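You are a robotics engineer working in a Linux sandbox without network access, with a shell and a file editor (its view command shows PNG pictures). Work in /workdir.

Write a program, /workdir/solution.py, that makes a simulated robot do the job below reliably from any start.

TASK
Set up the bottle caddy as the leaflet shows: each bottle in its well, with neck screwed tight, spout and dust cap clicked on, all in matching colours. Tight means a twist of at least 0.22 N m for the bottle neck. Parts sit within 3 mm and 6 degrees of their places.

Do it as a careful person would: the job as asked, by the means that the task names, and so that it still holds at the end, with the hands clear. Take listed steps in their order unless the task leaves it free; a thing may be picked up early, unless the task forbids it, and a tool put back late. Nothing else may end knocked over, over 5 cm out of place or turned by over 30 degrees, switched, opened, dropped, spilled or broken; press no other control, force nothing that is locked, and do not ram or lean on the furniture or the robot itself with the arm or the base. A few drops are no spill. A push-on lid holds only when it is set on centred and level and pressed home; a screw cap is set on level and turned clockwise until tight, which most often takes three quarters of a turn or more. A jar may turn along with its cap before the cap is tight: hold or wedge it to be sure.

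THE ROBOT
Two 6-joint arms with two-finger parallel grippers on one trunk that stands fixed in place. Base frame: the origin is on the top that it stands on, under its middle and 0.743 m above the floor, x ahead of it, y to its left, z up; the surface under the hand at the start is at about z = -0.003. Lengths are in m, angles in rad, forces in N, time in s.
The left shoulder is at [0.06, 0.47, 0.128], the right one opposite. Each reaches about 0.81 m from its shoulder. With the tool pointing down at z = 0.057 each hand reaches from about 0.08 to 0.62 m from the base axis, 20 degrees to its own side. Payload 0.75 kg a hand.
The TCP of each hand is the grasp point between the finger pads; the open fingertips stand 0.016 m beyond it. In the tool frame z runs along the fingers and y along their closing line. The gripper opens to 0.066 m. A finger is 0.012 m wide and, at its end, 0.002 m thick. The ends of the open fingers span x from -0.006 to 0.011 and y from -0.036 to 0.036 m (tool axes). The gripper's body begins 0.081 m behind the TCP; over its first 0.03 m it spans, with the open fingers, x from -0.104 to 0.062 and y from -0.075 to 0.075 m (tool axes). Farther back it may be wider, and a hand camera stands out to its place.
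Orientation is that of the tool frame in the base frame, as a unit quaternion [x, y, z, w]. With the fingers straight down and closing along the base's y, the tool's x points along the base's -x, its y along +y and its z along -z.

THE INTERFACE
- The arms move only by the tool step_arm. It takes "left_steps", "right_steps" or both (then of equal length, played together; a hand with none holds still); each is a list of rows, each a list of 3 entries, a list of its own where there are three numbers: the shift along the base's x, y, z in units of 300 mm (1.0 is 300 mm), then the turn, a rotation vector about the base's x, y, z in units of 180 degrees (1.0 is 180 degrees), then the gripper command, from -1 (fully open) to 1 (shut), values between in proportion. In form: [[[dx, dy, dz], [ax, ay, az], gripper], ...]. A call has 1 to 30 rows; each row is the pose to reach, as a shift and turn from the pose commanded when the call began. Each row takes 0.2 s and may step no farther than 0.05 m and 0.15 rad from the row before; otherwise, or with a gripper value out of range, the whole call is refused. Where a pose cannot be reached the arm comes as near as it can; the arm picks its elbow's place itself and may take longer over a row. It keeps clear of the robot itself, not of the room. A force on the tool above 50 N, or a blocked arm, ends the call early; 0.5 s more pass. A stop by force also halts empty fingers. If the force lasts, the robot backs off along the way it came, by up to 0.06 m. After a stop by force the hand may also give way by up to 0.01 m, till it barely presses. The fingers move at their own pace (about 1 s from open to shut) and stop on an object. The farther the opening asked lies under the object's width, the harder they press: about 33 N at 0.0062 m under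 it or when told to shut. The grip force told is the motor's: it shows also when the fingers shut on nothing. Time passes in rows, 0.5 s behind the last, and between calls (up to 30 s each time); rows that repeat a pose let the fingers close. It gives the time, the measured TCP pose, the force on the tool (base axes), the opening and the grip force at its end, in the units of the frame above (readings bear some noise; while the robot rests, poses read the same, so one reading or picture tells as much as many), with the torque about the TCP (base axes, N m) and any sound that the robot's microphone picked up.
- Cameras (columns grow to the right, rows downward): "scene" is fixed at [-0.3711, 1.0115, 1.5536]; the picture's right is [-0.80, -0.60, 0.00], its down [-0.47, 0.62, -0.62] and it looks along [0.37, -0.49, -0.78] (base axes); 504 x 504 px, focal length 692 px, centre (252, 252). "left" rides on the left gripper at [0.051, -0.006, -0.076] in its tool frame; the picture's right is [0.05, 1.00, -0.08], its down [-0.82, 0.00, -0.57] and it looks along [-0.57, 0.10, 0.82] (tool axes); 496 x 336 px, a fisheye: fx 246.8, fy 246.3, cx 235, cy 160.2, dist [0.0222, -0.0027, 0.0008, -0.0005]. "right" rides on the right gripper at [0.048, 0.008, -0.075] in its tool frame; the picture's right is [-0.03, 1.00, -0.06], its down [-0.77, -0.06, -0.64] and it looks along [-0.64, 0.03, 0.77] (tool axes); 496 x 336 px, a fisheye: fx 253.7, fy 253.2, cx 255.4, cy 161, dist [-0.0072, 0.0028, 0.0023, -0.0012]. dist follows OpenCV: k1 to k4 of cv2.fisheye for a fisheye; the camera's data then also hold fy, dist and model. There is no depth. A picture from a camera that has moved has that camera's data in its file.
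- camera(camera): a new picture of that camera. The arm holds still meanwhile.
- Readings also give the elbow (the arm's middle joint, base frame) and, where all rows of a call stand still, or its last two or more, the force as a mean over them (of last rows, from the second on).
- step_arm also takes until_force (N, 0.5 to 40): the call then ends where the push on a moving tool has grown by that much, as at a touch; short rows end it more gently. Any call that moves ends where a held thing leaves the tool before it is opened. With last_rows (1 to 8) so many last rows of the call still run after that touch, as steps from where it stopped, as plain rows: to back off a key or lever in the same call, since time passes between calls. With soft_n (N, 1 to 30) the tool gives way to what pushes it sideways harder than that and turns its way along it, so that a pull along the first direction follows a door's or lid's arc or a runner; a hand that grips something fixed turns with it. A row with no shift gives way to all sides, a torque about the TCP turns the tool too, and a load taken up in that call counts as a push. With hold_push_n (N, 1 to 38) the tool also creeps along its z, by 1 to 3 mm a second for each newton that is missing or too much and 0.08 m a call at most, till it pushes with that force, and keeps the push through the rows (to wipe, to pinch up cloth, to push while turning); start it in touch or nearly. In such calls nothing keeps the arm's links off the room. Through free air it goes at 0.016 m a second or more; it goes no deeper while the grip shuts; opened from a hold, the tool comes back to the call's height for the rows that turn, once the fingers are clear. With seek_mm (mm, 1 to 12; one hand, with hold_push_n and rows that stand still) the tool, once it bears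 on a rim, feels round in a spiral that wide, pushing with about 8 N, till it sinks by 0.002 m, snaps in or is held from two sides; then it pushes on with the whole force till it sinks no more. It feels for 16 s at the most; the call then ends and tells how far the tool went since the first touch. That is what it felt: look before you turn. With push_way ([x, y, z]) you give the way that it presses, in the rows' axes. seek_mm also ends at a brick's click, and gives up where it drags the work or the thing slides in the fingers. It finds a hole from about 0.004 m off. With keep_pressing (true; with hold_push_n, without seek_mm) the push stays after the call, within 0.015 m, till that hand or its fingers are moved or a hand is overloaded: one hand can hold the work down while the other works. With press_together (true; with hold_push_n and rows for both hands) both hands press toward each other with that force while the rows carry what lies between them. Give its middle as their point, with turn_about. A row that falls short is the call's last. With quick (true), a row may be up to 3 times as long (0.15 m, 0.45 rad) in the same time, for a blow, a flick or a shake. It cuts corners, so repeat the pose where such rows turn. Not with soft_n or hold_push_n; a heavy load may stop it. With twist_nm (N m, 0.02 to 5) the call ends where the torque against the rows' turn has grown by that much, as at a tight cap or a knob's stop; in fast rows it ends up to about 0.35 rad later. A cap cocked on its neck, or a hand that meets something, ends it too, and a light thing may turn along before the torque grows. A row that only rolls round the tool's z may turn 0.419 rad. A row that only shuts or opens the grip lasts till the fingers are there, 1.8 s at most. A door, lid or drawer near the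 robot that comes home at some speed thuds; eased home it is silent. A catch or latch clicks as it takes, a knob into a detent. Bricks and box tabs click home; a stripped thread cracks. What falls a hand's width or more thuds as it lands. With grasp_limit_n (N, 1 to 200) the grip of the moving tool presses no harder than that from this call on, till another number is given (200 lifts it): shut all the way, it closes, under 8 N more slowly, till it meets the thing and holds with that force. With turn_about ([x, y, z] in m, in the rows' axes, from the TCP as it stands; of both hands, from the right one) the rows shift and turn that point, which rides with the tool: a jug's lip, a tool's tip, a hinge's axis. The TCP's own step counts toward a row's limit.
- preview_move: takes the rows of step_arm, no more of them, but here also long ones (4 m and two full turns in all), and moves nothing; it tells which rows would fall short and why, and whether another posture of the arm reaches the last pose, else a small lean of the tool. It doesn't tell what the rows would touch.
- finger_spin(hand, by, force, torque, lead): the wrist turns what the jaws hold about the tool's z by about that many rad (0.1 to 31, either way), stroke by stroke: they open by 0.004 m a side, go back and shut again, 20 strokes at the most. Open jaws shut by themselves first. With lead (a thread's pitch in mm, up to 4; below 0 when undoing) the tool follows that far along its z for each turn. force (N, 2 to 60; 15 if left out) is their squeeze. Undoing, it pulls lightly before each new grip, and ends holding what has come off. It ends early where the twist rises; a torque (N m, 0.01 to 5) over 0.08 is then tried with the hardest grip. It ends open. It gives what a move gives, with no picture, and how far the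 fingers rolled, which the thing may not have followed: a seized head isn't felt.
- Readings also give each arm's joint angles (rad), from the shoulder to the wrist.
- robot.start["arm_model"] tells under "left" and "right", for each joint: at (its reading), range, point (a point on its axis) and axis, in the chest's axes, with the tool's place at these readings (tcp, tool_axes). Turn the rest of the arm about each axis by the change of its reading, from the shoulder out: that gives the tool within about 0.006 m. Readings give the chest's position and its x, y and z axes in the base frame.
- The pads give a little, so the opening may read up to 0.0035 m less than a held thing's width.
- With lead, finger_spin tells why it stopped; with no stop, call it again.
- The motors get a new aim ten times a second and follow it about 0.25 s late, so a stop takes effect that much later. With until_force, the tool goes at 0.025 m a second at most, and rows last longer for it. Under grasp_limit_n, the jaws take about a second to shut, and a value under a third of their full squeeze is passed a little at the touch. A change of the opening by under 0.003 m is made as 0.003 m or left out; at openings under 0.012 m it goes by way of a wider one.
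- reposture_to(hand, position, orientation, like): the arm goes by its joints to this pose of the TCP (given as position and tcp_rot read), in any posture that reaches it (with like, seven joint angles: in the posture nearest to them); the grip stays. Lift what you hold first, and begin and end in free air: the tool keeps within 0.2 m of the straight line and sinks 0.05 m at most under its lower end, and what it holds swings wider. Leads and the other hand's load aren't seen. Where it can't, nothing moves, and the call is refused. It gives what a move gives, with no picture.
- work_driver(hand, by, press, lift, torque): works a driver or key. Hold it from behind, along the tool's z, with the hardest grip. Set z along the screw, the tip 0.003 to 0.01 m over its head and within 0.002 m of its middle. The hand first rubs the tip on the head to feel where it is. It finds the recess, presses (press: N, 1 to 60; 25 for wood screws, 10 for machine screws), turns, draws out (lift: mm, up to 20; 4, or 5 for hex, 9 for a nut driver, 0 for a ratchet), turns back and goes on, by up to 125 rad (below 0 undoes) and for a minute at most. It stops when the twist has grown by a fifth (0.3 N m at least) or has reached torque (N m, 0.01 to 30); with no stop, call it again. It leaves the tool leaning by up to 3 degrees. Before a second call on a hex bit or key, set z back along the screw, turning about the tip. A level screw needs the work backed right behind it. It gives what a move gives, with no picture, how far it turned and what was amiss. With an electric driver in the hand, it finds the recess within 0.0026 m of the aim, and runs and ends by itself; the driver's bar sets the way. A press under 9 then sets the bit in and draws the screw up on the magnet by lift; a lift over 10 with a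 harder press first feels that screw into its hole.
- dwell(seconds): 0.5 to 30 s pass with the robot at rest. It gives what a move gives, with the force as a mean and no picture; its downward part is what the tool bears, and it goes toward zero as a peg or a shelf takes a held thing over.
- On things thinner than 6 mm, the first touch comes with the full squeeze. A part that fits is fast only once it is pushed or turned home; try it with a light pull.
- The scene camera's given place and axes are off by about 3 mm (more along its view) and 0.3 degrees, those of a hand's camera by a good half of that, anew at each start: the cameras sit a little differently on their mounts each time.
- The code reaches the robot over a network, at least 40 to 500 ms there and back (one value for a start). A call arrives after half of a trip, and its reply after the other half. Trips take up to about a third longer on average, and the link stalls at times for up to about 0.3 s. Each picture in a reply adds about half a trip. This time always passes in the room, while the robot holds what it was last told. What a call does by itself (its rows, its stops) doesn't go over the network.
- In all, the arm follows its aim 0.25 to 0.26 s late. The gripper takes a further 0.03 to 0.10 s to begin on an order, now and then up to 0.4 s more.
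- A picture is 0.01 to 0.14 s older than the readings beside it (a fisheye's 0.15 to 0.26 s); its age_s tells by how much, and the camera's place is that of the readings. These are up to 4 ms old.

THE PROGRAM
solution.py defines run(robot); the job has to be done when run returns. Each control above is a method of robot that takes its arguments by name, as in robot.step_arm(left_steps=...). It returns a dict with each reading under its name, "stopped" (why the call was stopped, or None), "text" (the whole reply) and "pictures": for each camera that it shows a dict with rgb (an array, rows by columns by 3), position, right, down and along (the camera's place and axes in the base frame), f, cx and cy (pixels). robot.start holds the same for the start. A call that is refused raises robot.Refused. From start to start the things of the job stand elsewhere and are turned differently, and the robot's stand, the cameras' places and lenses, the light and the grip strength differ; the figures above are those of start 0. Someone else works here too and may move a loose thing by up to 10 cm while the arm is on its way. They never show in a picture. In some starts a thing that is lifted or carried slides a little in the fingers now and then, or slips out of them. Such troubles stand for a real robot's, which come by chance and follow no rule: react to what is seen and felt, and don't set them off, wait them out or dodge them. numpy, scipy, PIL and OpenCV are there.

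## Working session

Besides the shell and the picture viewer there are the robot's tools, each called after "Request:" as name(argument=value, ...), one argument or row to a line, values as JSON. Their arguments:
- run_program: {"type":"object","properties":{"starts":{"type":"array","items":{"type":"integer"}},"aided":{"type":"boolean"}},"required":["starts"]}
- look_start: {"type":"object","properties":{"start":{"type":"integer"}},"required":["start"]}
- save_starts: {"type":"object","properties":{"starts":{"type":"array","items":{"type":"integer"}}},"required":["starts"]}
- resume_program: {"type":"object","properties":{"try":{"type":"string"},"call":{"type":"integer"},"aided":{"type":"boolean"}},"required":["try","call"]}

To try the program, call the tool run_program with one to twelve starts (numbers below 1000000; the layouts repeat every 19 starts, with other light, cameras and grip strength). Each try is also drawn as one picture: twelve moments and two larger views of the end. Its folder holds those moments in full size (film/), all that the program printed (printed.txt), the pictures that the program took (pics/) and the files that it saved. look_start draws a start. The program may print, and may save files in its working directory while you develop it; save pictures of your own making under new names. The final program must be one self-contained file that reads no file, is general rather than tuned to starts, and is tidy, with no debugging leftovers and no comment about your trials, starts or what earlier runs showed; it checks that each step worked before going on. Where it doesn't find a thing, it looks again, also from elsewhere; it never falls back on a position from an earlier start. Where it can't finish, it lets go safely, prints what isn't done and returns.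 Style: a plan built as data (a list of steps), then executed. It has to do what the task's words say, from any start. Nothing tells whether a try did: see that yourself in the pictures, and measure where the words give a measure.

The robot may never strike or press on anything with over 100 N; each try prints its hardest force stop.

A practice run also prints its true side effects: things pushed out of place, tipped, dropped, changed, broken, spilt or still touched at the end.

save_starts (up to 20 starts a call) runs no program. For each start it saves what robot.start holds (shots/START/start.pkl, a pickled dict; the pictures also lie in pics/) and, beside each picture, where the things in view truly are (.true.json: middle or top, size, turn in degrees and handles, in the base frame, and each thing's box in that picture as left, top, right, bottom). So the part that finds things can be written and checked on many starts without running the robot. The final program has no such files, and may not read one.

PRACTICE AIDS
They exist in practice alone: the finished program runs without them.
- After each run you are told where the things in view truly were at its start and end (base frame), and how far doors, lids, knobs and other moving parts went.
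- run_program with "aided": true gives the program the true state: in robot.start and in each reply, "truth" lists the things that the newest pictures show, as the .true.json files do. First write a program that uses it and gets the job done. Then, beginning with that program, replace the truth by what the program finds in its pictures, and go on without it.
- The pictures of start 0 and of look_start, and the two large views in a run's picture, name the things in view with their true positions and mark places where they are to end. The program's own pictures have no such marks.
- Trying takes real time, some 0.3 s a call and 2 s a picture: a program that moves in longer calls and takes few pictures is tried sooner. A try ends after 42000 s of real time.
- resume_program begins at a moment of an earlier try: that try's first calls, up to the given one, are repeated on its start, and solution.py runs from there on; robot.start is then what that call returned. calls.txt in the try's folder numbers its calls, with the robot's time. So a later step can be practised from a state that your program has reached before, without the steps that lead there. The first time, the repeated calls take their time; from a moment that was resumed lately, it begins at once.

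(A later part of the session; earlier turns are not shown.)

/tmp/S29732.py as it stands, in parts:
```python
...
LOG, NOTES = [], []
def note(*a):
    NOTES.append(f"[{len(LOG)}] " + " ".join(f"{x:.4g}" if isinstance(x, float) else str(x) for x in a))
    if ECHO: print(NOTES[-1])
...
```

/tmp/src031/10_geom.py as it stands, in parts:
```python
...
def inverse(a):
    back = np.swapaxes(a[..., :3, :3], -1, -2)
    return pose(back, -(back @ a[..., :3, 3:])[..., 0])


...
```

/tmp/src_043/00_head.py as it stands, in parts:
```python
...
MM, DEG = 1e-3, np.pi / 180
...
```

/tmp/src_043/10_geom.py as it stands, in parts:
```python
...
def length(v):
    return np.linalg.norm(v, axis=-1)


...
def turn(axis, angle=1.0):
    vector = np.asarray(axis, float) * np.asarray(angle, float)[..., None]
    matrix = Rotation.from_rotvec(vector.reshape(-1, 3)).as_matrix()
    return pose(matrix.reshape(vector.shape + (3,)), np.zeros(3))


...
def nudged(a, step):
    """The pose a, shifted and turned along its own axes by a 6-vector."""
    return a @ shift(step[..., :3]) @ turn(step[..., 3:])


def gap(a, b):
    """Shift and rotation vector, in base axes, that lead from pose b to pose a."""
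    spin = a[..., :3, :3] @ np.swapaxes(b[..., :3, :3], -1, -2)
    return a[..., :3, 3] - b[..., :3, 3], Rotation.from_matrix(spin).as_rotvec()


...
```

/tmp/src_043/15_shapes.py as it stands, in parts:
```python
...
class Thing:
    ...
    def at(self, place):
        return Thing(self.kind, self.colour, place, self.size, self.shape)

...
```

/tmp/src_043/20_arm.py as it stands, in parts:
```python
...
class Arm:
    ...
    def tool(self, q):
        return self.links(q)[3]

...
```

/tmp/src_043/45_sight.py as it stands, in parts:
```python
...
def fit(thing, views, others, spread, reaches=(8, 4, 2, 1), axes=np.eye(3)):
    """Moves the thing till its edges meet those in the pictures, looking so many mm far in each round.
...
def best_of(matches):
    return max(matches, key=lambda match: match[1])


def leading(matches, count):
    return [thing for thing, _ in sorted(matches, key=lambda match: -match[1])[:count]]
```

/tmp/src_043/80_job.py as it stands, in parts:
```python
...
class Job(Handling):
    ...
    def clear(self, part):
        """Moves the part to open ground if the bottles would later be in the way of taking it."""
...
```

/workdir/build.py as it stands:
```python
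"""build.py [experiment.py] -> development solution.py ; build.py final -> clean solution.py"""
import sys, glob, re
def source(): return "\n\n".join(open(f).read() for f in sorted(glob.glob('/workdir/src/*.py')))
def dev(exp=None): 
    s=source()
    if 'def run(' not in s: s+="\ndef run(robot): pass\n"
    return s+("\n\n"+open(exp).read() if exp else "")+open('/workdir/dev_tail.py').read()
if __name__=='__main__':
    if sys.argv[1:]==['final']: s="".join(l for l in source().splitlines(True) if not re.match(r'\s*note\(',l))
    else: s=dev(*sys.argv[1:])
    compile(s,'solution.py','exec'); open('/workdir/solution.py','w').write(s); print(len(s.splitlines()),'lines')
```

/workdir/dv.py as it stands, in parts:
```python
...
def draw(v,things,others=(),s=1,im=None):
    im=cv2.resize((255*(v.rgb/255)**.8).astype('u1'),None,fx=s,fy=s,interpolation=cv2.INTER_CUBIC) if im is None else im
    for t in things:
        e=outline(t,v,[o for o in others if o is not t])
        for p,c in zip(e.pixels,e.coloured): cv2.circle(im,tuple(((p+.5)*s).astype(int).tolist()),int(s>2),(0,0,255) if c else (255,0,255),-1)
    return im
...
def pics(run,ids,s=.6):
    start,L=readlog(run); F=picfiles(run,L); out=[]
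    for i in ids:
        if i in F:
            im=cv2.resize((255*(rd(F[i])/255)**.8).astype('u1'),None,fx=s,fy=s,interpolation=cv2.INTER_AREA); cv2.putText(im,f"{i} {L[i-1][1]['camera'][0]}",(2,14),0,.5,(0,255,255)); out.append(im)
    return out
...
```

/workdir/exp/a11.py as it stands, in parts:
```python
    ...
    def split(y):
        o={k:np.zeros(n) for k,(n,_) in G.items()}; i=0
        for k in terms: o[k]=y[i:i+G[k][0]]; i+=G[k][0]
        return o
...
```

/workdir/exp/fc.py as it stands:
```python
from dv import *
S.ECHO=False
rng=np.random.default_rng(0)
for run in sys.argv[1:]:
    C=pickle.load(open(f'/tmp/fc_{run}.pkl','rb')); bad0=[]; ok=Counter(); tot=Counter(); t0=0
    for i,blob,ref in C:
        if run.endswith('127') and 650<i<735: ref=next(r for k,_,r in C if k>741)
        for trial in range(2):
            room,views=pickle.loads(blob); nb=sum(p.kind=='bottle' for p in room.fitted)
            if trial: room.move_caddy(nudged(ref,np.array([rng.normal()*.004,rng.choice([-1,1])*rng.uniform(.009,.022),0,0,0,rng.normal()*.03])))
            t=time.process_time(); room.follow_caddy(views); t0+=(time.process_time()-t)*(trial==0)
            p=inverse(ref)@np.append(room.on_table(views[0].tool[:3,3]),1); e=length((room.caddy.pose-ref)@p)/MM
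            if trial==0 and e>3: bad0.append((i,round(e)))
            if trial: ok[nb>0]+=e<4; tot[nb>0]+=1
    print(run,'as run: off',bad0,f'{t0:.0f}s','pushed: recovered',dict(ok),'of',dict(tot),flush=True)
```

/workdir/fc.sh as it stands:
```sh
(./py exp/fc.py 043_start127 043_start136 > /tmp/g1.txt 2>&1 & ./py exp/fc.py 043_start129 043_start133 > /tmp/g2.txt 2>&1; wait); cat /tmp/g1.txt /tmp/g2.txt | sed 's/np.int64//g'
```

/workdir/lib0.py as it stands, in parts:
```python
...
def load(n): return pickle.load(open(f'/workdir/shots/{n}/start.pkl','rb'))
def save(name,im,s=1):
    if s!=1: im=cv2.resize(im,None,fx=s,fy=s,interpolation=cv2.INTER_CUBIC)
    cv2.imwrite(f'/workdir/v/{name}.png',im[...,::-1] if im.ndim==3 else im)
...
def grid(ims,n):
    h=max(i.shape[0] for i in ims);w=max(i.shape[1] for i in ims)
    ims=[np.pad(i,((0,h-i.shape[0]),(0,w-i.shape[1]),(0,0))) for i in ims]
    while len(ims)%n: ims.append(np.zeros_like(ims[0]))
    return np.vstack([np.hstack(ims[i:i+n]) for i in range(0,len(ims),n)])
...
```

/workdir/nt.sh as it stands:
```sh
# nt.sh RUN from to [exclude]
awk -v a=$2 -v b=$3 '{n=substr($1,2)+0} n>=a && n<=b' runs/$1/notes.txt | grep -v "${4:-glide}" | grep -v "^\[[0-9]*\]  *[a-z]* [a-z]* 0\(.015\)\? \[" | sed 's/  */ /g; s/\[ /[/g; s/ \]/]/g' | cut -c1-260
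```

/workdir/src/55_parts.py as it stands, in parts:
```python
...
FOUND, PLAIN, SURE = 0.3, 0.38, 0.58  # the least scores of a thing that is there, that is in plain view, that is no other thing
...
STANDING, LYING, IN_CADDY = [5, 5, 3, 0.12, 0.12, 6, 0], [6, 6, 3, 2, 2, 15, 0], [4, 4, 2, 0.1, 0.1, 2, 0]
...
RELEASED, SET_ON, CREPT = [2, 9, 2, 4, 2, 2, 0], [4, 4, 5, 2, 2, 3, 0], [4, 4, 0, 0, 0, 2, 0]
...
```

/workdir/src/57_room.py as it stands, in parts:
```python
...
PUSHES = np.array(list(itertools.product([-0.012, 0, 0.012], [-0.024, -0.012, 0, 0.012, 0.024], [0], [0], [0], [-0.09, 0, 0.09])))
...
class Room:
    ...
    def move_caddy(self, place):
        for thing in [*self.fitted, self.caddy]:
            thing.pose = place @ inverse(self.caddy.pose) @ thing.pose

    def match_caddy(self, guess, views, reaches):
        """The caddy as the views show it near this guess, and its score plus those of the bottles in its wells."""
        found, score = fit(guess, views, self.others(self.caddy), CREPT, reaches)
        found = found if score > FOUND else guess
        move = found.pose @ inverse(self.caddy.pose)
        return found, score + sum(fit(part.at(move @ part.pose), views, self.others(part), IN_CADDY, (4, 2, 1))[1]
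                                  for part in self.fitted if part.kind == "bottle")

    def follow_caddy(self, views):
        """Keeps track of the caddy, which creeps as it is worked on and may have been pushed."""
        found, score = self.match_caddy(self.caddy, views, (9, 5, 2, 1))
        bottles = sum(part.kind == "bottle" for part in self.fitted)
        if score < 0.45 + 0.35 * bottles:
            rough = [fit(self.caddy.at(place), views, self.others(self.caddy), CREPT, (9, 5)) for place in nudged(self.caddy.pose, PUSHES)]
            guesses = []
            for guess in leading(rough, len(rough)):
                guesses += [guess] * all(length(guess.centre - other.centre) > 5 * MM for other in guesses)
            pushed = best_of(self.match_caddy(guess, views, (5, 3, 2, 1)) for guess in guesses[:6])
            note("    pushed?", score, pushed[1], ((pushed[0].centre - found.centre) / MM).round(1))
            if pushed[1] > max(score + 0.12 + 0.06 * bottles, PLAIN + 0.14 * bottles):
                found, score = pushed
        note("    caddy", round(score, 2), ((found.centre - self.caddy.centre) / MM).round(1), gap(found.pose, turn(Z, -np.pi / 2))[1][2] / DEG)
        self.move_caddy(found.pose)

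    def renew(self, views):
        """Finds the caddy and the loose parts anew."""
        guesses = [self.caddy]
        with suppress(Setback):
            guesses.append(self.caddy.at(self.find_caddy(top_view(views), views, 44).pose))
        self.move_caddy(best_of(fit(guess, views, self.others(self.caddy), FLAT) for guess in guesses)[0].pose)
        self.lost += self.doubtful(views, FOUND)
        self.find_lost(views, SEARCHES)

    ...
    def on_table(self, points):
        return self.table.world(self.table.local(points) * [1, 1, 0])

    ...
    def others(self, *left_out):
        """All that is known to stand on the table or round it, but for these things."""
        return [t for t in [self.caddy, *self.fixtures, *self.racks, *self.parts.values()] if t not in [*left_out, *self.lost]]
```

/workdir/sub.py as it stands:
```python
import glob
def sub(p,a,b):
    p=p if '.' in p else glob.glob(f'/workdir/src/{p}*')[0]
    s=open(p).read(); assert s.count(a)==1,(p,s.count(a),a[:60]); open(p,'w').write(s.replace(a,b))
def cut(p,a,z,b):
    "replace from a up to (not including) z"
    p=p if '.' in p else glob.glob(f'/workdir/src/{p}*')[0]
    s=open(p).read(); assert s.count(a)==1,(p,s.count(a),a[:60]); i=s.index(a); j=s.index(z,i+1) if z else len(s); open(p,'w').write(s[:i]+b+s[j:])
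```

```bash
cd /workdir && cat > /tmp/a.py <<'E'
from dv import *
S.ECHO=False
rng=np.random.default_rng(0)
run=sys.argv[1]
C=pickle.load(open(f'/tmp/fc_{run}.pkl','rb'))
for i,blob,ref in C:
    if run.endswith('127') and 650<i<735: ref=next(r for k,_,r in C if k>741)
    room,views=pickle.loads(blob); nb=sum(p.kind=='bottle' for p in room.fitted)
    if i in(342,442): S.NOTES.clear(); room.follow_caddy(views); print('asrun',i,S.NOTES); room,views=pickle.loads(blob)
    room.move_caddy(ref); true=room.match_caddy(room.caddy,views,(5,3,2,1))[1]
    d=np.array([rng.normal()*.004,rng.choice([-1,1])*rng.uniform(.009,.022),0,0,0,rng.normal()*.03]); room.move_caddy(nudged(ref,d))
    S.NOTES.clear(); room.follow_caddy(views)
    p=inverse(ref)@np.append(room.on_table(views[0].tool[:3,3]),1); e=length((room.caddy.pose-ref)@p)/MM
    if e>4: print(i,nb,'load' if views[0].load else '',(d[:2]/MM).round(),f'err {e:.0f} true {true:.2f}',[x.split('pushed?')[1] for x in S.NOTES if 'pushed' in x])
E
(./py /tmp/a.py 043_start127 > /tmp/g1.txt & ./py /tmp/a.py 043_start129 > /tmp/g2.txt; wait); cat /tmp/g1.txt /tmp/g2.txt; sh nt.sh 043_start127 327 375 'lower|settle|eased' | cut -c1-120
```

```text
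165 0 load [ 1. 10.] err 7 true 0.68 []
asrun 342 ['[0]     pushed? 0.5312 0.7646 [ -0.2 -12.4  -0. ]', '[0]     caddy 0.76 [  1.1 -12.4  -0. ] -1.518']
342 1 load [ 4. 21.] err 12 true 0.53 [' 0.3016 0.7665 [-22.   -8.    0.1]']
396 2 load [-5. 20.] err 21 true 0.31 [' 0.1064 0.3274 [-20.    1.1   0.1]']
428 2  [  2. -14.] err 15 true 0.37 [' 0.1674 0.4198 [ 14.  -11.4  -0.1]']
445 3 load [  5. -17.] err 16 true 0.00 [' 0.01271 0.07855 [-24.1  12.5   0.1]']
521 3 load [ 0. 22.] err 20 true 0.44 [' 0.1904 0.4425 [-21.5   1.    0.1]']
554 3  [-2. 18.] err 11 true 1.20 [' 0.2901 1.124 [-19.7   8.9   0.1]']
574 4 load [-1. 18.] err 17 true 1.29 [' 0.4972 0.6088 [-25.2   0.7   0.1]']
606 4  [  6. -16.] err 24 true 0.86 [' 0.4334 0.6218 [19.6  5.2 -0.1]']
639 4  [ 5. 14.] err 10 true 1.90 [' 0.6531 1.343 [-13.5  16.1   0.1]']
658 4 load [  6. -17.] err 4 true 1.29 [' 0.3251 1.195 [14.6  1.4 -0. ]']
870 4  [ 7. 22.] err 6 true 1.21 [' 0.1334 1.184 [-19.9  13.9   0.1]']
1055 4  [ 4. 21.] err 8 true 3.43 [' 0.9766 1.947 [-21.   -3.    0.1]']
1107 4 load [ -5. -19.] err 25 true 1.29 [' 0.3646 0.5757 [22.8  1.8 -0.1]']
1133 4  [ -1. -16.] err 19 true 1.07 [' 0.5457 0.9018 [14.9 -1.2 -0. ]']
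1138 4  [-5. 19.] err 6 true 3.35 [' 0.6708 1.139 [-18.7 -10.4   0. ]']
1193 4 load [  2. -18.] err 19 true 0.62 [' 0.2743 0.3977 [14.8 -0.4 -0. ]']
1217 4  [ 6. 10.] err 7 true 1.61 [' 0.416 1.144 [-22.8   8.4   0.1]']
1263 4 load [ 5. 16.] err 20 true 1.19 [' 0.7077 1.049 [-18.   10.4   0.1]']
1328 4 load [-4. 13.] err 14 true 1.55 [' 0.6651 0.857 [-12.6   0.9   0. ]']
1347 4  [ 5. 21.] err 27 true 2.78 [' 1.079 1.127 [-27.1   3.5   0.1]']
1399 4 load [ 1. 21.] err 19 true 1.21 [' 0.6319 0.92 [-24.8   2.1   0.1]']
1425 4  [  1. -14.] err 8 true 3.03 [' 1.17 1.882 [13.8 -0.7 -0. ]']
1468 4 load [  0. -18.] err 17 true 0.75 [' 0.3127 0.4267 [23.4 -0.4 -0.1]']
1505 4  [-5. 15.] err 21 true 1.38 [' 0.4254 1.309 [-17.3  13.2   0.1]']
1560 4 load [ -1. -13.] err 13 true 1.03 [' 0.368 0.5924 [13. -0. -0.]']
1637 4 load [  4. -18.] err 17 true 0.67 [' 0.4384 0.3089 [ 3.9  1.4 -0. ]']
1669 4  [-1. 20.] err 16 true 0.98 [' 0.4456 0.8752 [-21.9   0.6   0.1]']
173 0 load [ 1. 10.] err 9 true 0.74 []
318 2 load [-5. 20.] err 10 true 1.14 [' 0.3359 0.7697 [-21.2 -13.7   0. ]']
363 3 load [  5. -17.] err 16 true 0.53 [' 0.2609 0.5304 [17.9  4.  -0. ]']
416 4 load [-2. 18.] err 19 true 0.74 [' 0.264 0.9007 [-23.5  -1.2   0. ]']
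asrun 442 ['[0]     pushed? 0.8242 1.728 [-7.6 -1.6  0. ]', '[0]     caddy 1.73 [-7.6 -1.6  0. ] -5.697']
442 4  [-1. 18.] err 5 true 1.74 [' 0.5046 1.607 [-24.4  -0.6   0. ]']
485 4  [  6. -16.] err 9 true 2.83 [' 0.8137 1.382 [14.3 14.1 -0. ]']
504 4 load [ 5. 14.] err 16 true 1.39 [' 0.4835 0.5519 [-22.9  -9.6   0. ]']
533 4  [  5. -12.] err 6 true 3.76 [' 1.039 1.702 [12.3 12.9 -0. ]']
601 4 load [ 2. 12.] err 11 true 1.00 [' 0.5563 1.044 [-8.1 13.2  0. ]']
674 4  [  5. -14.] err 9 true 2.83 [' 0.7481 1.326 [14.4 13.7 -0. ]']
693 4 load [ 0. 15.] err 7 true 1.81 [' 0.8428 1.731 [-11.8   8.1   0. ]']
787 4 load [-5. 10.] err 7 true 1.06 [' 0.3914 0.6596 [-11.2  14.3   0. ]']
816 4  [  6. -21.] err 20 true 3.61 [' 0.6372 1.108 [ 11.6 -13.1  -0. ]']
858 4 load [ 4. 21.] err 22 true 0.78 [' 0.5088 0.7315 [-20.8   4.9   0. ]']
881 4  [ -5. -19.] err 21 true 1.84 [' 0.5385 0.8825 [ 19.2 -16.4  -0.1]']
940 4 load [-5. 19.] err 5 true 1.27 [' 0.6357 1.166 [-15.4   0.4   0. ]']
966 4  [  2. -18.] err 7 true 1.29 [' 0.6927 1.592 [18.7  8.1 -0. ]']
1043 4 load [ 6. 10.] err 12 true 0.54 [' 0.3258 0.5697 [-9.3  6.8  0. ]']
1071 4  [-6. 21.] err 11 true 2.67 [' 0.4482 1.519 [-21.4 -15.2   0. ]']
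1150 4 load [-6. 16.] err 21 true 0.65 [' 0.45 0.5397 [-9.7  1.   0. ]']
1188 4  [ 5. 21.] err 7 true 3.80 [' 0.8478 2.111 [-19.9   0.5   0. ]']
1276 4 load [ 5. 17.] err 15 true 0.88 [' 0.2267 0.7264 [-19.    2.7   0. ]']
1360 4 load [ -0. -10.] err 12 true 1.64 [' 1.067 1.069 [-0. -0. -0.]']
1395 4  [  0. -18.] err 5 true 1.89 [' 0.889 1.715 [19.  -2.1 -0. ]']
1451 4 load [-5. 15.] err 17 true 0.90 [' 0.4617 0.8289 [-14.6  -4.2   0. ]']
1479 4  [ -1. -13.] err 5 true 1.42 [' 0.6105 1.359 [17.2  0.6 -0. ]']
1587 4  [  4. -18.] err 5 true 1.32 [' 0.1726 1.212 [17.6  7.5 -0. ]']
[327] caddy 0.52 [1.1 3.8 -0.] -1.533
[327] below 0.51 [0.1 0.1 0.5] #70
[327] seated 0.75 [1. 0.7 1.] 0.206 #71 
[327] STEP insert orange bottle checkpoint 327
[327] choice orange bottle [0.3, inf] left 0
[328] glide 23 [-1.2 -2.3 1.] [-1.2 -4.1 0.8 -8. 4.9 2.5]
[329] glide 9 [1. 1.2 -1.] [3.4 5.6 -3.9 1. 4.7 -2.7]
[331] glide 6 [1.3 -0.7 0.2] [-1.4 5.8 -8.3 3.3 4.9 -3.8]
[332] refit orange bottle 1 0.74 [-0. 0.3 -2.2] [-0. 0. 0.1] #72
[333] glide 6 [0.8 0. 0.1] [-0.4 2.3 -3.5 3.2 1.9 -3.3]
[334] refit orange bottle 2 0.7 [0.3 0.1 -0.6] [0. 0.1 -0.2] #73
[334] lettered end orange bottle 0.74
[335] glide 5 [-0.7 0.3 0.6] [-1.1 -3.7 3.1 1.6 -0.4 -0.7]
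[336] refit orange bottle 2 0.56 [0.3 -0.3 -0.5] [-0.1 0.2 -0.6] #74
[337] glide 2 [-1.1 -0.3 -0.2] [0.3 -2. 3.9 -5.4 -2. 3.6]
[337] lower 0.5218 [-1.1 -0.3 0.3] [-0.3 -0.5 2.9]
[338] took orange bottle 49.1 49.66 33.2 0 [0. 0.4 0.]
[339] glide 6 [-1.2 -0.9 -3.1] [-0.9 4.5 4.8 -5.3 -4.2 5.]
[340] slid? 0.5217 0.5255 0.58
[340] hold orange bottle 0.52 [0. 0. 0.] [0. 0. 0.] #75
[341] glide 20 [-0.5 0.8 1.3] [0.1 -8.2 9.9 -0.3 -5. 1.5]
[342] caddy 0.53 [1.3 -0. -0.] -1.698
[343] glide 8 [0.4 1. -2.] [2.1 1. 5.1 -0.8 -2.6 5.6]
[344] hold orange bottle 0.65 [0.9 0.4 -0.7] [-0.7 0.6 0.2] #76
[344] refit walnut caddy 1 0.38 [0.6 -0. -0.2] [-0. 0. 0.1] #77
[345] glide 4 [-0.6 -0.6 2.1] [-3.9 -3.3 -1.5 5.7 0.9 0.1]
[346] settle 1 [-0.2 0.3 -0.9]
[347] hold orange bottle 0.63 [0. 0. 0.] [0. 0. 0.] #78
[347] refit walnut caddy 1 0.37 [-0. -0.4 -1.3] [-0. 0. 0.1] #79
[348] glide 3 [1. -0.7 2.7] [2.5 0.3 -9.5 -4.3 5.5 0.6]
[351] settle 2 [1. 0.1 1.5]
[352] hold orange bottle 0.62 [0. 0. 0.] [0. 0. 0.] #80
[352] refit walnut caddy 1 0.43 [-0.4 -0. -1.3] [0. 0. 0.] #81
[353] glide 3 [-1.3 -0. -2.] [-0.5 -1.4 9.1 -4.6 -7.4 -3.2]
[356] settle 2 [0.3 -1.2 2.]
[357] drift [-0.3 1.2 0.] [0.1 0.7 17.1]
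[358] glide 2 [-0. 0.5 1.1] [-0.6 1.4 -6.1 2.7 9.5 -3.9]
[358] lower 14.15 [-0. 0.5 15.2] [-3.3 6.2 -0.2]
[359] glide 2 [0.5 -1.6 4.1] [-2. 0.7 -14.9 2.7 10.4 -3.9]
[359] lower 10.15 [0.5 -1.6 14.2] [-0.4 0.9 3.2]
[360] drift [0.8 -1.7 0.] [0.3 -1.1 13.7]
[361] glide 2 [-1.1 -0.3 3.4] [-3.3 -1.4 -9.2 2.8 13.2 5.2]
[361] lower 6.149 [-1.1 -0.3 9.6] [-1.7 1. 2.8]
[362] glide 2 [-1.1 -0.3 4.6] [-3.2 -2.4 -11.5 2.8 16.5 4.9]
[362] lower 2.149 [-1.1 -0.3 6.7] [-1.7 0.2 3.2]
[363] glide 2 [-0.9 -0.3 4.4] [-3. -1.9 -11.9 2.9 16.9 5.3]
[363] lower -1.851 [-0.9 -0.3 2.6] [-0.6 0.8 3.3]
[364] glide 2 [-1. -0.3 4.8] [-3.6 -2.2 -12.5 4. 18.1 4.2]
[364] lower -4.443 [-1. -0.3 0.3] [-0.4 0. 3.9]
[365] slid? 0.5433 0.6356 0.6214
[365] hold orange bottle 0.54 [0. 0. 0.] [0. 0. 0.] #82
[365] in 11.15 [-0.7 -0.2 11.4] 0.3047 
[366] glide 2 [-1. -0.6 1.9] [-3.3 3.3 -12.2 2.6 15.4 9.1]
[366] lower 5.705 [-1. -0.6 7.6] [-1.1 0.5 2.6]
[367] glide 2 [-0.9 -0.5 3.3] [-3.2 0.3 -11.7 3. 15.9 9.2]
[367] lower 1.705 [-0.9 -0.5 5.] [-2.2 1.2 4.]
[368] glide 2 [-0.7 -0.2 7.4] [-2.5 -6.9 -13.7 2.5 20.8 14.1]
[368] lower -2.295 [-0.7 -0.2 5.1] [0.8 -1.8 14.1]
[369] glide 2 [-0.8 -0.3 6.6] [-2.5 -6.2 -12.1 2. 18.5 14.2]
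[369] eased -1.495 [-0.8 -0.3 5.1] [-3.9 6.6 6.6]
[370] slid? 0.5276 0.6071 0.5593
[370] hold orange bottle 0.53 [0. 0. 0.] [0. 0. 0.] #83
[370] in -3 [-0.6 -0.4 1.9] 0.07679 
[372] released 0.5521 -0.8066 [-0.6 0.1 0.2]
[373] glide 6 [1.3 0.2 -0.4] [1.6 2.1 -2.1 2. -0.1 1.5]
[374] caddy 0.54 [0.2 0.2 -0.] -1.963
[374] below 0.58 [-0.2 -0.5 -1.1] #84
[374] seated 0.79 [0.1 -0.5 1.4] 0.3137 #85 
[374] STEP insert red bottle checkpoint 374
[374] choice red bottle [0.8, 2409.9] left -7
[375] glide 12 [-0.8 1.8 -1.8] [1.8 -1.2 8. 0.9 0.5 -1.6]
```

```bash
cd /workdir && grep -n "^SURE\|PLAIN.*=\|FOUND.*=" src/*.py | head -3; cat > /tmp/e.py <<'E'
from sub import *
cut('57','    def match_caddy(','    def renew(','''    def match_caddy(self, guess, views, reaches):
        """The caddy as the views show it near this guess, and its score plus those of the bottles in its wells."""
        found, score = fit(guess, views, self.others(self.caddy), CREPT, reaches)
        found = found if score > FOUND else guess
        move = found.pose @ inverse(self.caddy.pose)
        return found, score + sum(fit(part.at(move @ part.pose), views, self.others(part), IN_CADDY, (4, 2, 1))[1]
                                  for part in self.fitted if part.kind == "bottle")

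    def follow_caddy(self, views):
        """Keeps track of the caddy, which creeps as it is worked on and may have been pushed."""
        found, score = self.match_caddy(self.caddy, views, (9, 5, 2, 1))
        bottles = sorted((part for part in self.fitted if part.kind == "bottle"), key=lambda part: length(part.centre - views[0].tool[:3, 3]))
        if score < 0.45 + 0.35 * len(bottles):
            pushes, guesses = nudged(self.caddy.pose, PUSHES) @ inverse(self.caddy.pose), []
            for thing in [self.caddy, *bottles[:2]]:
                rough = [fit(thing.at(place), views, self.others(thing), CREPT, (9, 5, 3)) for place in pushes @ thing.pose]
                guesses += [self.caddy.at(guess.pose @ inverse(thing.pose) @ self.caddy.pose) for guess in leading(rough, 3)]
            pushed = best_of(self.match_caddy(guess, views, (5, 3, 2, 1)) for guess in guesses)
            note("    pushed?", score, pushed[1], ((pushed[0].centre - found.centre) / MM).round(1))
            if pushed[1] > max(1.45 * score + 0.1, PLAIN + 0.12 * len(bottles)):
                found, score = pushed
        note("    caddy", round(score, 2), ((found.centre - self.caddy.centre) / MM).round(1), gap(found.pose, turn(Z, -np.pi / 2))[1][2] / DEG)
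        self.move_caddy(found.pose)

''')
E
PYTHONPATH=. python3 /tmp/e.py; sh fc.sh
```

```text
src/55_parts.py:6:FOUND, PLAIN, SURE = 0.3, 0.38, 0.58  # the least scores of a thing that is there, that is in plain view, that is no other thing
043_start127 as run: off [] 88s pushed: recovered {False: (1), True: (36)} of {False: 2, True: 52}
043_start136 as run: off [] 56s pushed: recovered {False: (1), True: (36)} of {False: 2, True: 49}
043_start129 as run: off [(442, 5), (632, 5), (1479, 5)] 73s pushed: recovered {False: (0), True: (33)} of {False: 2, True: 48}
043_start133 as run: off [] 49s pushed: recovered {False: (2), True: (36)} of {False: 2, True: 44}
```

```bash
cd /workdir && cat > /tmp/a.py <<'E'
from dv import *
S.ECHO=False
run='043_start129'; ims=[]
for i,blob,ref in pickle.load(open(f'/tmp/fc_{run}.pkl','rb')):
    if i in (442,632,1479):
        room,views=pickle.loads(blob); B=lambda:[room.caddy]+[p for p in room.fitted if p.kind=='bottle']
        a=draw(views[0],B(),room.others(),1); S.NOTES.clear(); room.follow_caddy(views); print(i,S.NOTES); ims+=[a,draw(views[0],B(),room.others(),1)]
save('a',grid(ims[::2]+ims[1::2],3))
E
./py /tmp/a.py
```

```text
442 ['[0]     pushed? 0.8242 1.743 [-3.9 -1.3  0. ]', '[0]     caddy 1.74 [-3.9 -1.3  0. ] -4.096']
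632 ['[0]     pushed? 1.653 2.592 [ 0.3  4.8 -0. ]', '[0]     caddy 2.59 [ 0.3  2.9 -0. ] -3.606']
1479 ['[0]     pushed? 1.034 1.631 [4.3 2.5 0. ]', '[0]     caddy 1.63 [1.6 2.9 0. ] -3.953']
```

View /workdir/v/a.png

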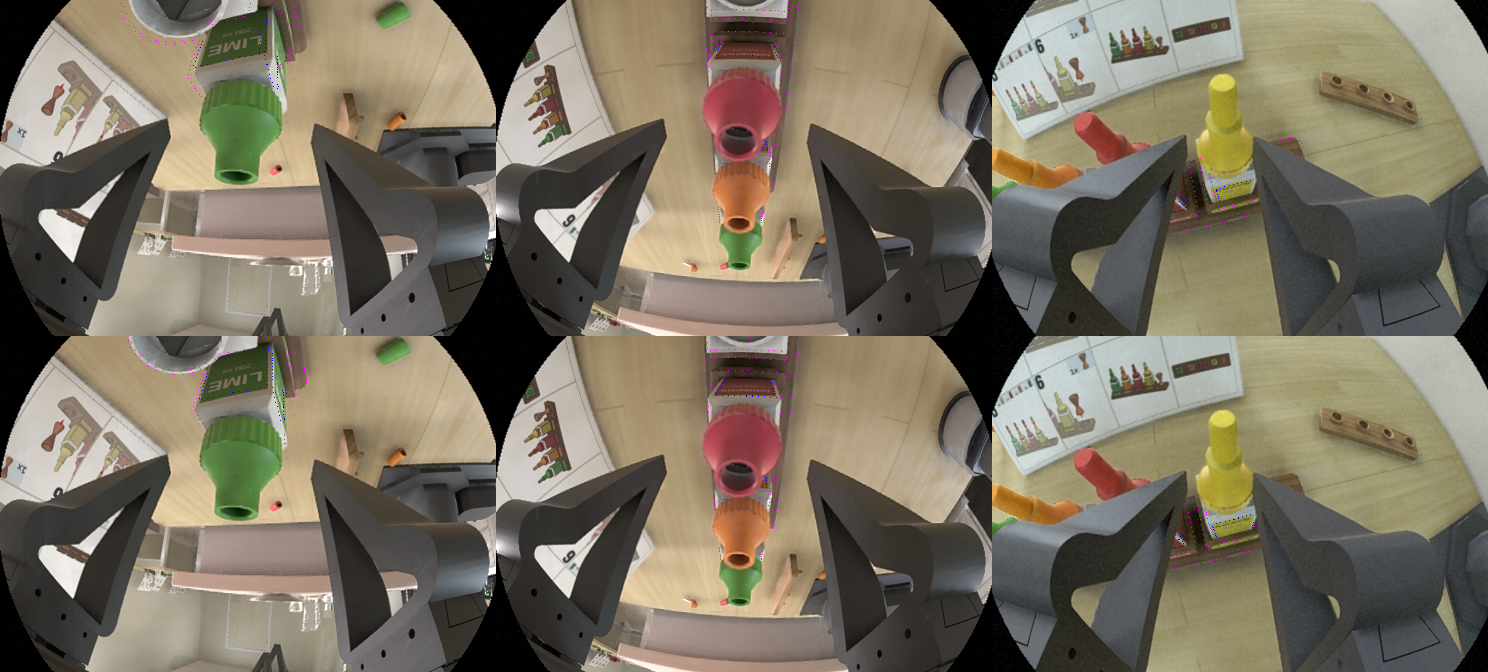

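```bash
cd /workdir && cat pre.sh; sh nt.sh 043_start134 926 949 'xx' | cut -c1-170; echo; sh nt.sh 043_start136 276 350 'glide|lower|eased|slid' | cut -c1-150 | head -40; for r in 127 128 129 133 135 136; do grep -h relocate runs/043_start$r/notes.txt | cut -c1-140 | sed "s/^/$r /;s/  */ /g"; done
```

```text
# pre.sh RUN N regex : the N informative lines before each matching setback, and the relocation after it
grep -v "glide\|settle\|slid?\|^\[[0-9]*\]  *[a-z]* [a-z]* 0\(.015\)\? \[" runs/$1/notes.txt | grep -B$2 "SETBACK.*$3" | sed 's/  */ /g; s/\[ /[/g; s/ \]/]/g' | cut -c1-170
[926] glide 6 [-0.8 0.4 0.2] [-0.4 -9.1 15.1 5.4 -14.6 -1.7]
[926] clicked 
[926] STEP insert yellow spout checkpoint 926
[926] choice yellow spout [inf, 11.1, inf, 14.0] right 60
[929] glide 50 [0.1 1.7 0.6] [2.1 3.7 -7.7 2.5 5.3 -1.6]
[931] glide 7 [1.3 -0.6 -0.5] [-3.6 2.1 -2.2 0.1 -2.2 4.4]
[932] refit yellow spout 1 0.8 [0.2 1.8 2.5] [1.1 -0.4 -0.4] #213
[933] glide 5 [0. 0.2 -0.2] [1.6 2.7 -2.2 -1.6 3. -0.7]
[934] refit yellow spout 2 0.86 [0.2 0.3 0.6] [0.7 -0.3 0.4] #214
[935] glide 4 [0.7 2.1 1.4] [3.8 0.2 -6.8 0.6 4.7 3.3]
[938] settle 2 [-0.5 -1.6 -1.6]
[939] refit yellow spout 2 0.87 [-0.4 -0.9 -0.8] [-0.3 0.1 0.2] #215
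[940] glide 2 [0.8 2.4 2.2] [7.2 -5.9 -1. -4.6 -2.4 1.5]
[942] SETBACK insert yellow spout the right hand has met something 
[944] glide 25 [-0. 0.4 0.5] [2.5 1. -2.6 -2. 2.5 4.8]
[946] glide 15 [1.8 -0.4 0.9] [2.9 3.9 -7.1 -6.2 -0.5 6.3]
[948] glide 16 [-1.4 -1.7 0.2] [-2.5 -6.7 10.8 5.7 -0.7 -3.]
[949] relocate yellow spout [0.81, 0.0] [0.3744 -0.3343 0.0237] [0.3745 -0.336 0.022] [0.324 0.9459 -0.0172] ['#216', '#217', '#218']
[949] STEP insert yellow spout checkpoint 949
[949] choice yellow spout [inf, 14.9, inf, 13.2] right -135

[276] caddy 0.49 [-0.8 -1.7 0.] -4.809
[276] below 0.49 [-0. -0. 0.2] #54
[276] seated 0.74 [0.7 1.2 0.6] 0.1901 #55 
[276] STEP insert yellow bottle checkpoint 276
[276] choice yellow bottle [5.4, 10.4] left -22
[278] glide 33 [-1.2 -1.3 1.2] [-4.5 -2. -1.5 1.7 1.9 -14.6]
[280] glide 6 [0.7 0.1 0.4] [2.4 3.1 -5.4 -2.4 6.2 7.]
[281] refit yellow bottle 1 0.61 [0. -0.3 -1.6] [-0. 0. 0.7] #56
[282] glide 6 [-1.5 0.9 1.3] [0.6 -9.6 10.6 -4.1 -5.9 1.7]
[285] settle 2 [-0.1 -0.3 3.]
[286] refit yellow bottle 2 0.62 [0. -0. -0.4] [0. 0.1 0.5] #57
[286] lettered end yellow bottle 0.15
[287] glide 5 [2.3 -0.9 1.] [0.9 -0.6 -0.8 -3.4 -10.3 -1.9]
[290] settle 2 [1.2 0.3 1.6]
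[291] refit yellow bottle 2 0.59 [-0.5 -0. -0.2] [0. 0.1 -0.9] #58
[292] glide 3 [-3.9 1.7 -2.5] [-1.9 -0.1 7. 3.6 8.5 -4.1]
[292] lower 1.582 [-3.9 1.7 -0.9] [-5.1 3. 0.]
[293] took yellow bottle 48.8 49.44 33.2 0 [-2.6 1.3 0.1]
[294] glide 6 [-0.3 1.8 -2.2] [0.1 3.6 -0.4 9.6 6.1 -10.1]
[295] slid? 0.5771 0.5692 0.58
[295] hold yellow bottle 0.58 [0. 0. 0.] [0. 0. 0.] #59
[296] glide 17 [-0.9 1.6 3.1] [-0.1 -0.3 -11.4 -0.6 15.2 -0.5]
[297] pushed? 0 0.03899 0 0
[298] glide 7 [0.5 -1.3 3.9] [-0.2 6.5 -24.1 1.1 10.7 1.4]
[299] hold yellow bottle 0.6 [0. 0.1 -0.5] [-0.4 0.2 0.2] #60
[299] refit walnut caddy 1 0 [0. 0. 0.] [0. 0. 0.] #61
[299] SETBACK insert yellow bottle the walnut caddy is not where it should be 
[299] choice yellow bottle [5.5, 24.2, 36.0] left -22
[300] glide 16 [-0.7 1.7 -3.5] [0.6 -2.4 15. -1.6 -5.3 7.2]
[302] glide 9 [-0.7 0.7 0.4] [-0.7 -3.9 4.6 -1.1 -2.3 6.7]
[303] hold yellow bottle 0.59 [0. 0. 0.] [0. 0. 0.] #62
[304] glide 4 [-1.1 1.2 -1.] [-0.6 1.6 1.6 -1. 4.9 3.6]
[305] glide 2 [0. -0. -0.2] [-1.2 -1.1 1.8 2.3 -3.6 -2.9]
[305] lower 13 [0. -0. 12.8] [0.4 -1.4 3.2]
[306] glide 2 [-0.2 0.6 0.6] [-1. -4.1 3.2 2.1 -2. -3.1]
[306] lower 9 [-0.2 0.6 9.6] [0.2 -1.2 3.]
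[307] glide 2 [-0.3 0.2 0.8] [-1.3 -3.4 1.9 1.3 -1.4 -2.4]
[307] lower 5 [-0.3 0.2 5.8] [1.2 0.1 2.9]
[308] glide 2 [-0.2 0.6 3.2] [1.2 -8.4 1.4 -1.8 4.1 -1.6]
[308] lower 1 [-0.2 0.6 4.2] [1.7 -0.8 9.2]
127 [80] relocate yellow spout [0.0, 0.0, 0.8] [ 0.2457 -0.0526 0.003 ] [ 0.2406 -0.1137 0.0036] [ 0.1274 -0.9919 -0.0018] ['#1', '#2', '#3']
127 [500] relocate yellow bottle [0.77, 0.0] [ 0.1692 -0.0005 0.044 ] [ 0.1692 -0.0004 0.045 ] [-0.0047 0.0048 1. ] ['#115', '#116', '#11
127 [690] relocate orange neck [0.76, 0.0] [0.1714 0.001 0.0144] [0.172 0.0012 0.0141] [ 0.0008 -0.0028 1. ] ['#159', '#160', '#161']
127 [741] relocate red neck [0.0, 0.0, 0.71] [ 0.3261 -0.0139 0.1455] [0.5033 0.0996 0.0085] [ 0.9009 -0.2271 -0.3699] ['#176', '#177', '#178']
128 [1230] relocate red cap [0.0, 0.0, 0.92] [0.5037 0.2981 0.0002] [ 0.4986 0.2697 -0.0005] [-0.9476 -0.3138 0.0601] ['#261', '#262', '#263']
129 [153] relocate green bottle [0.87, 0.0] [0.338 0.5415 0.0477] [0.338 0.5414 0.0471] [-0.0052 -0.008 1. ] ['#14', '#15', '#16']
129 [925] relocate red spout [0.0, 0.0, 0.88] [ 0.4711 -0.4365 0.0076] [ 0.5596 -0.4734 0.0084] [ 0.9593 0.2822 -0.0078] ['#200', '#201', '#2
133 [481] relocate red neck [0.62, 0.0] [ 0.4174 -0.0164 0.0149] [ 0.4198 -0.0183 0.0187] [ 0.0077 -0.0063 1. ] ['#105', '#106', '#107']
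133 [889] relocate green cap [0.0, 0.0, 0.94] [0.3494 0.4685 0.0006] [0.2814 0.4379 0.0015] [ 0.8838 -0.4668 -0.0312] ['#211', '#212', '#213']
133 [1091] relocate yellow cap [0.0, 0.0, 0.81] [0.4101 0.4874 0.0533] [0.4094 0.4647 0.0018] [-0.2034 0.9791 0.0077] ['#253', '#254', '#255']
135 [228] relocate red bottle [0.76, 0.0] [0.6112 0.3111 0.0476] [0.6096 0.3112 0.0491] [-0.0063 0.0132 0.9999] ['#40', '#41', '#42']
135 [1250] relocate red cap [0.02, 0.0, 0.89] [0.3153 0.2926 0.0516] [0.3003 0.2982 0.0028] [ 0.6246 -0.7807 -0.0204] ['#266', '#267', '#268']
136 [329] relocate yellow bottle [0.76, 0.0] [0.1294 0.0601 0.0483] [0.1301 0.0601 0.0496] [0.003 0.0013 1. ] ['#64', '#65', '#66']
136 [883] relocate orange spout [0.0, 0.0, 0.84] [ 0.2512 -0.3439 0.003 ] [ 0.3144 -0.2906 0.0037] [ 0.1345 0.9897 -0.0493] ['#184', '#185', 
```

```bash
cd /workdir && cat src/65_grips.py; cat > /tmp/a.py <<'E'
from dv import *
save('a',grid(pics('043_start136',[297,299,349,351],.7)+pics('043_start127',[445,447,521,523],.7),4))
E
./py /tmp/a.py
```

```text
# ---------------------------------------------------------------- choosing grips

# How the fingers meet a part: the height on its axis, where that point lies along the tool's x and z, the part's width
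# there and the opening (all mm); the squeeze in N; and how unsuited some leans of the tool are at the part's seat.
# A lean is the angle between tool and part in degrees, above 0 where the camera is on the side of the part's top.
Grip = namedtuple("Grip", "height x z width opening squeeze leans")
STEEP = {-45: 30, -15: 2, 0: 0, 15: 2, 30: 7, 60: 30}
CARRYING = {"bottle": Grip(70, 3, 6, 47.7, 64, 200, {-90: 25, -45: 12, -30: 3.2, -15: 1, 0: 0, 8: 1, 20: 5.5, 35: 6, 50: 4, 90: 9}),
            "neck": Grip(9, 2, 10, 47.3, 66, 15, {-90: 20, -45: 3, -5: 0, 5: 1, 20: 30, 50: 30, 65: 12, 90: 20}),
            "spout": Grip(17.5, 3, 8, 23.6, 37, 15, {-90: 14, -45: 4, 0: 0, 20: 0.3, 30: 4, 38: 4, 45: 1, 52: 1, 60: 2, 90: 11}),
            "cap": Grip(20, 3, 11.5, 15.3, 29, 2.2, {-90: 16, -45: 6, 0: 2, 15: 1.5, 25: 4, 37: 3, 45: 0, 53: 0, 68: 3, 90: 12}),
            "jigger": Grip(84, 3, 6, 41, 56, 15, {-90: 20, -45: 4, -10: 0, 5: 1, 30: 6, 90: 20})}
FASTENING = {"neck": Grip(11, 1, 10, 47.3, 66, 27, {-30: 30, 0: 0, 30: 30}),
             "spout": Grip(30, 3, 13, 9.8, 20, 10, STEEP),  # round the tube, with the fingertips over the collar
             "cap": Grip(39, 3, 16, 0, 13, 10, STEEP)}  # shut, just over its top
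LEANS = np.arange(-135, 136, 7.5)
Choice = namedtuple("Choice", "cost arm place tool opening")  # tool is given in the frame of the part at its place
RELAY_COST, TOO_AWKWARD = 5.0, 40.0


def endwise(hold):
    """Whether the fingers meet the part at its two ends."""
    return abs(hold[1, 2]) > 0.7


def levelled(part):
    """A round part's pose, turned about its axis so that its y axis is level."""
    if part.kind == "bottle" or abs(part.axis[2]) > 0.98:
        return part.pose
    return frame(part.axis, np.cross(Z, part.axis), part.pose[:3, 3])


def awkwardness(arm, tools, opening, things, rise):
    """How near the arm comes to its limits and to things at each tool pose, behind it and above it."""
    cost = np.full(tools.shape[:-2], np.inf)
    able = (tools[..., 2, 2] < 0.05) & (np.abs(tools[..., 2, 1]) < 0.3)
    able[able] = arm.leeway(arm.joints_for(tools[able])) > 0
    tools = tools[able]
    ways = np.stack([tools, tools @ shift(-Z * rise / 2), tools @ shift(-Z * rise),
                     shift(Z * rise / 2) @ tools, shift(Z * rise) @ tools], 1)
    q = arm.joints_for(arm.within_reach(ways))
    short = length((arm.within_reach(ways) - ways)[..., :3, 3]) @ [1 / MM, 0.1 / MM, 0.03 / MM, 0.1 / MM, 0.03 / MM]
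    gaps = np.vstack([clearances(*arm.bulk(some, opening), things).min(1) for some in np.array_split(q, 1 + len(q) // 300)])
    gaps += [5 * MM * (thing.kind in ("table", "stand")) for thing in things]
    cost[able] = (np.exp((0.08 - arm.leeway(q).min(1)).clip(None, 1) / 0.06) + np.exp((5 * MM - gaps) / (3.5 * MM)).sum(-1)
                  + short ** 2 + 6 * np.ptp(q, axis=1).max(-1) ** 2 + (tools[:, 2, 1] / 0.08) ** 2 + 0.1 * q[:, 0, 3] ** 2
                  + 6 * (0.75 - q[:, 0, 2]).clip(0))
    for shunned in arm.shunned:
        cost[able] += 7 * np.exp(-np.square((tools - shunned) * [2, 2, 2, 10]).sum((1, 2)))
    return cost


class Approach:
    """The ways for a hand to meet a part."""

    def __init__(self, room, arms, part, grip):
        self.room, self.arms, self.part, self.grip = room, arms, part, grip
        self.things = room.obstacles(part)
        self.spins = turn(Z, np.arange(0, 360, 90 if part.kind == "bottle" else 15) * DEG)
        self.holds = shift(np.array([grip.x, 0, grip.z]) * MM) @ turn(Y, np.pi - LEANS * DEG) @ shift(-Z * grip.height * MM * part.size)

    def opening(self, hold):
        return min(FULL_OPENING, self.part.height + 14 * MM) if endwise(hold) else self.grip.opening * MM

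    def costs(self, arm, places, holds, rise=0.06):
        """The cost of each place of the part, hold (its pose in the tool frame) and turn about its axis."""
        tools = np.asarray(places)[:, None, None] @ self.spins @ inverse(holds)[:, None]
        return awkwardness(arm, tools, self.opening(holds[0]), self.things, rise)

    def fitting(self, arm, holds, rise=None):
        leans = np.arctan2(holds[:, 0, 2], -holds[:, 2, 2]) / DEG
        unsuited = np.interp(leans, *zip(*self.grip.leans.items()))
        return self.costs(arm, [self.room.seat(self.part)], holds, rise or (SEATS[self.part.kind].depth + 15) * MM) + unsuited[:, None]

    def best(self, arm, places, holds, costs):
        place, hold, spin = np.unravel_index(costs.argmin(), costs.shape)
        return Choice(costs.min(), arm, places[place], self.spins[spin] @ inverse(holds[hold]), self.opening(holds[hold]))

    def cheapest(self, choices):
        choice = min(choices, key=lambda choice: choice.cost)
        note("    choice", self.part, [round(float(c.cost), 1) for c in choices], choice.arm.side, round(np.arctan2(choice.tool[2, 0], -choice.tool[2, 2]) / DEG))
        if choice.cost > TOO_AWKWARD * (1 + self.room.setbacks[self.part] / 2):
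            raise Setback(f"there is no room to handle the {self.part}")
        return choice

    def pressing(self):
        seat = [self.room.seat(self.part)]
        return self.cheapest([self.best(arm, seat, self.holds, self.fitting(arm, self.holds, 0.035)) for arm in self.arms])

    def turning(self):
        """Where a hand is to begin its clockwise strokes, and through what angle they can go."""
        seat, found = [self.room.seat(self.part)], []
        for arm in self.arms:
            costs = self.fitting(arm, self.holds, 0.005)
            roll = arm.joints_for(seat[0] @ self.spins @ inverse(self.holds)[:, None])[..., 5]
            worst = np.maximum(costs, self.fitting(arm, self.holds, 0.05))
            for steps in range(1, 16):
                worst = np.maximum(worst, np.where(np.roll(roll, steps, -1) > roll, np.roll(costs, steps, -1), np.inf))
                found.append((self.best(arm, seat, self.holds, worst + 50 / steps), steps * 15 * DEG))
        choice, arc = min(found, key=lambda pair: pair[0].cost)
        return self.cheapest([choice]), arc


class Transfer(Approach):
    """The ways to get a part to its seat: in one grip, or setting it down on the table and taking it anew."""

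    def __init__(self, room, arms, part):
        super().__init__(room, arms, part, CARRYING[part.kind])

    @cached_property
    def spots(self):
        """The most open spots on the table."""
        spots, grid = [], self.room.on_table(np.mgrid[0.05:0.55:0.02, -0.5:0.5:0.02, 0:1].reshape(3, -1).T)
        free = clearance(grid[:, None] + np.outer([0.01, 0.1], Z), np.zeros(2), self.things[1:], 0.09) - self.part.reach / 2
        for _ in range(14):
            spots.append(grid[(free - 0.06 * np.abs(grid[:, 1])).argmax()])
            free[length(grid - spots[-1]) < 0.08] = -1
        return spots

    def places(self, tilt):
        yaws = range(0, 360, 30) if tilt else range(0, 90, 30 if self.part.kind == "bottle" else 90)
        return [resting(self.part, tilt, yaw * DEG, spot).pose for spot in self.spots for yaw in yaws]

    @cached_property
    def relays(self):
        """Places where the part can rest, with the cost of going on from each."""
        rests = [tilt for tilt in RESTS[self.part.kind] if tilt < 180]
        present = min(rests, key=lambda tilt: abs(np.cos(tilt * DEG) - self.part.axis[2]))
        places = [place for tilt in sorted({rests[0], present}) for place in self.places(tilt)]
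        handling = np.array([self.costs(arm, places, self.holds).min(-1) for arm in self.arms])
        onward = (handling + [self.fitting(arm, self.holds).min(-1) for arm in self.arms]).min((0, 2))
        again = (handling + (handling + onward[:, None]).min(1, keepdims=True)).min((0, 2)) + RELAY_COST
        return places, np.minimum(onward, again) + RELAY_COST

    def relaying(self, arm, holds):
        return self.costs(arm, self.relays[0], holds) + self.relays[1][:, None, None]

    def takings(self, way, holds):
        """Each arm's best hold to take the part in, if it is then to go on in this way."""
        here = [levelled(self.part)]
        return [self.best(arm, here, holds, self.costs(arm, here, holds) + way(arm, holds).min((0, 2))[:, None]) for arm in self.arms]

    def taking(self):
        choices = self.takings(self.fitting, self.holds)
        if min(choice.cost for choice in choices) > 1.6 * RELAY_COST:
            choices += self.takings(self.relaying, self.holds)
        if min(choice.cost for choice in choices) > 3 * RELAY_COST and self.part.height < FULL_OPENING - 6 * MM:
            ends = shift((np.outer([0, 3.5, 7], X) + Z * self.grip.z) * MM) @ turn(X, [[np.pi / 2], [-np.pi / 2]])
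            choices += self.takings(self.relaying, ends.reshape(-1, 4, 4) @ shift(-Z * self.part.height / 2))
        return self.cheapest(choices)

    def setting_down(self, arm, *choices):
        """Where the arm is to set the part down: where it rests well or, failing that, as it hangs in the hand."""
        hold, places = arm.hold[None], self.places(np.arccos(-arm.hold[2, 2].clip(-1, 1)) / DEG)
        choices += (self.best(arm, self.relays[0], hold, self.relaying(arm, hold)),
                    self.best(arm, self.relays[0], hold, self.costs(arm, self.relays[0], hold) + 0.6 * TOO_AWKWARD),
                    self.best(arm, places, hold, self.costs(arm, places, hold) / 10 + 0.9 * TOO_AWKWARD))
        return self.cheapest(choices)

    def leaving(self, arm):
        """Where the arm is to put the part as it now holds it."""
        choice = self.best(arm, [self.room.seat(self.part)], arm.hold[None], self.fitting(arm, arm.hold[None]))
        return choice if choice.cost < 1.6 * RELAY_COST else self.setting_down(arm, choice)
```

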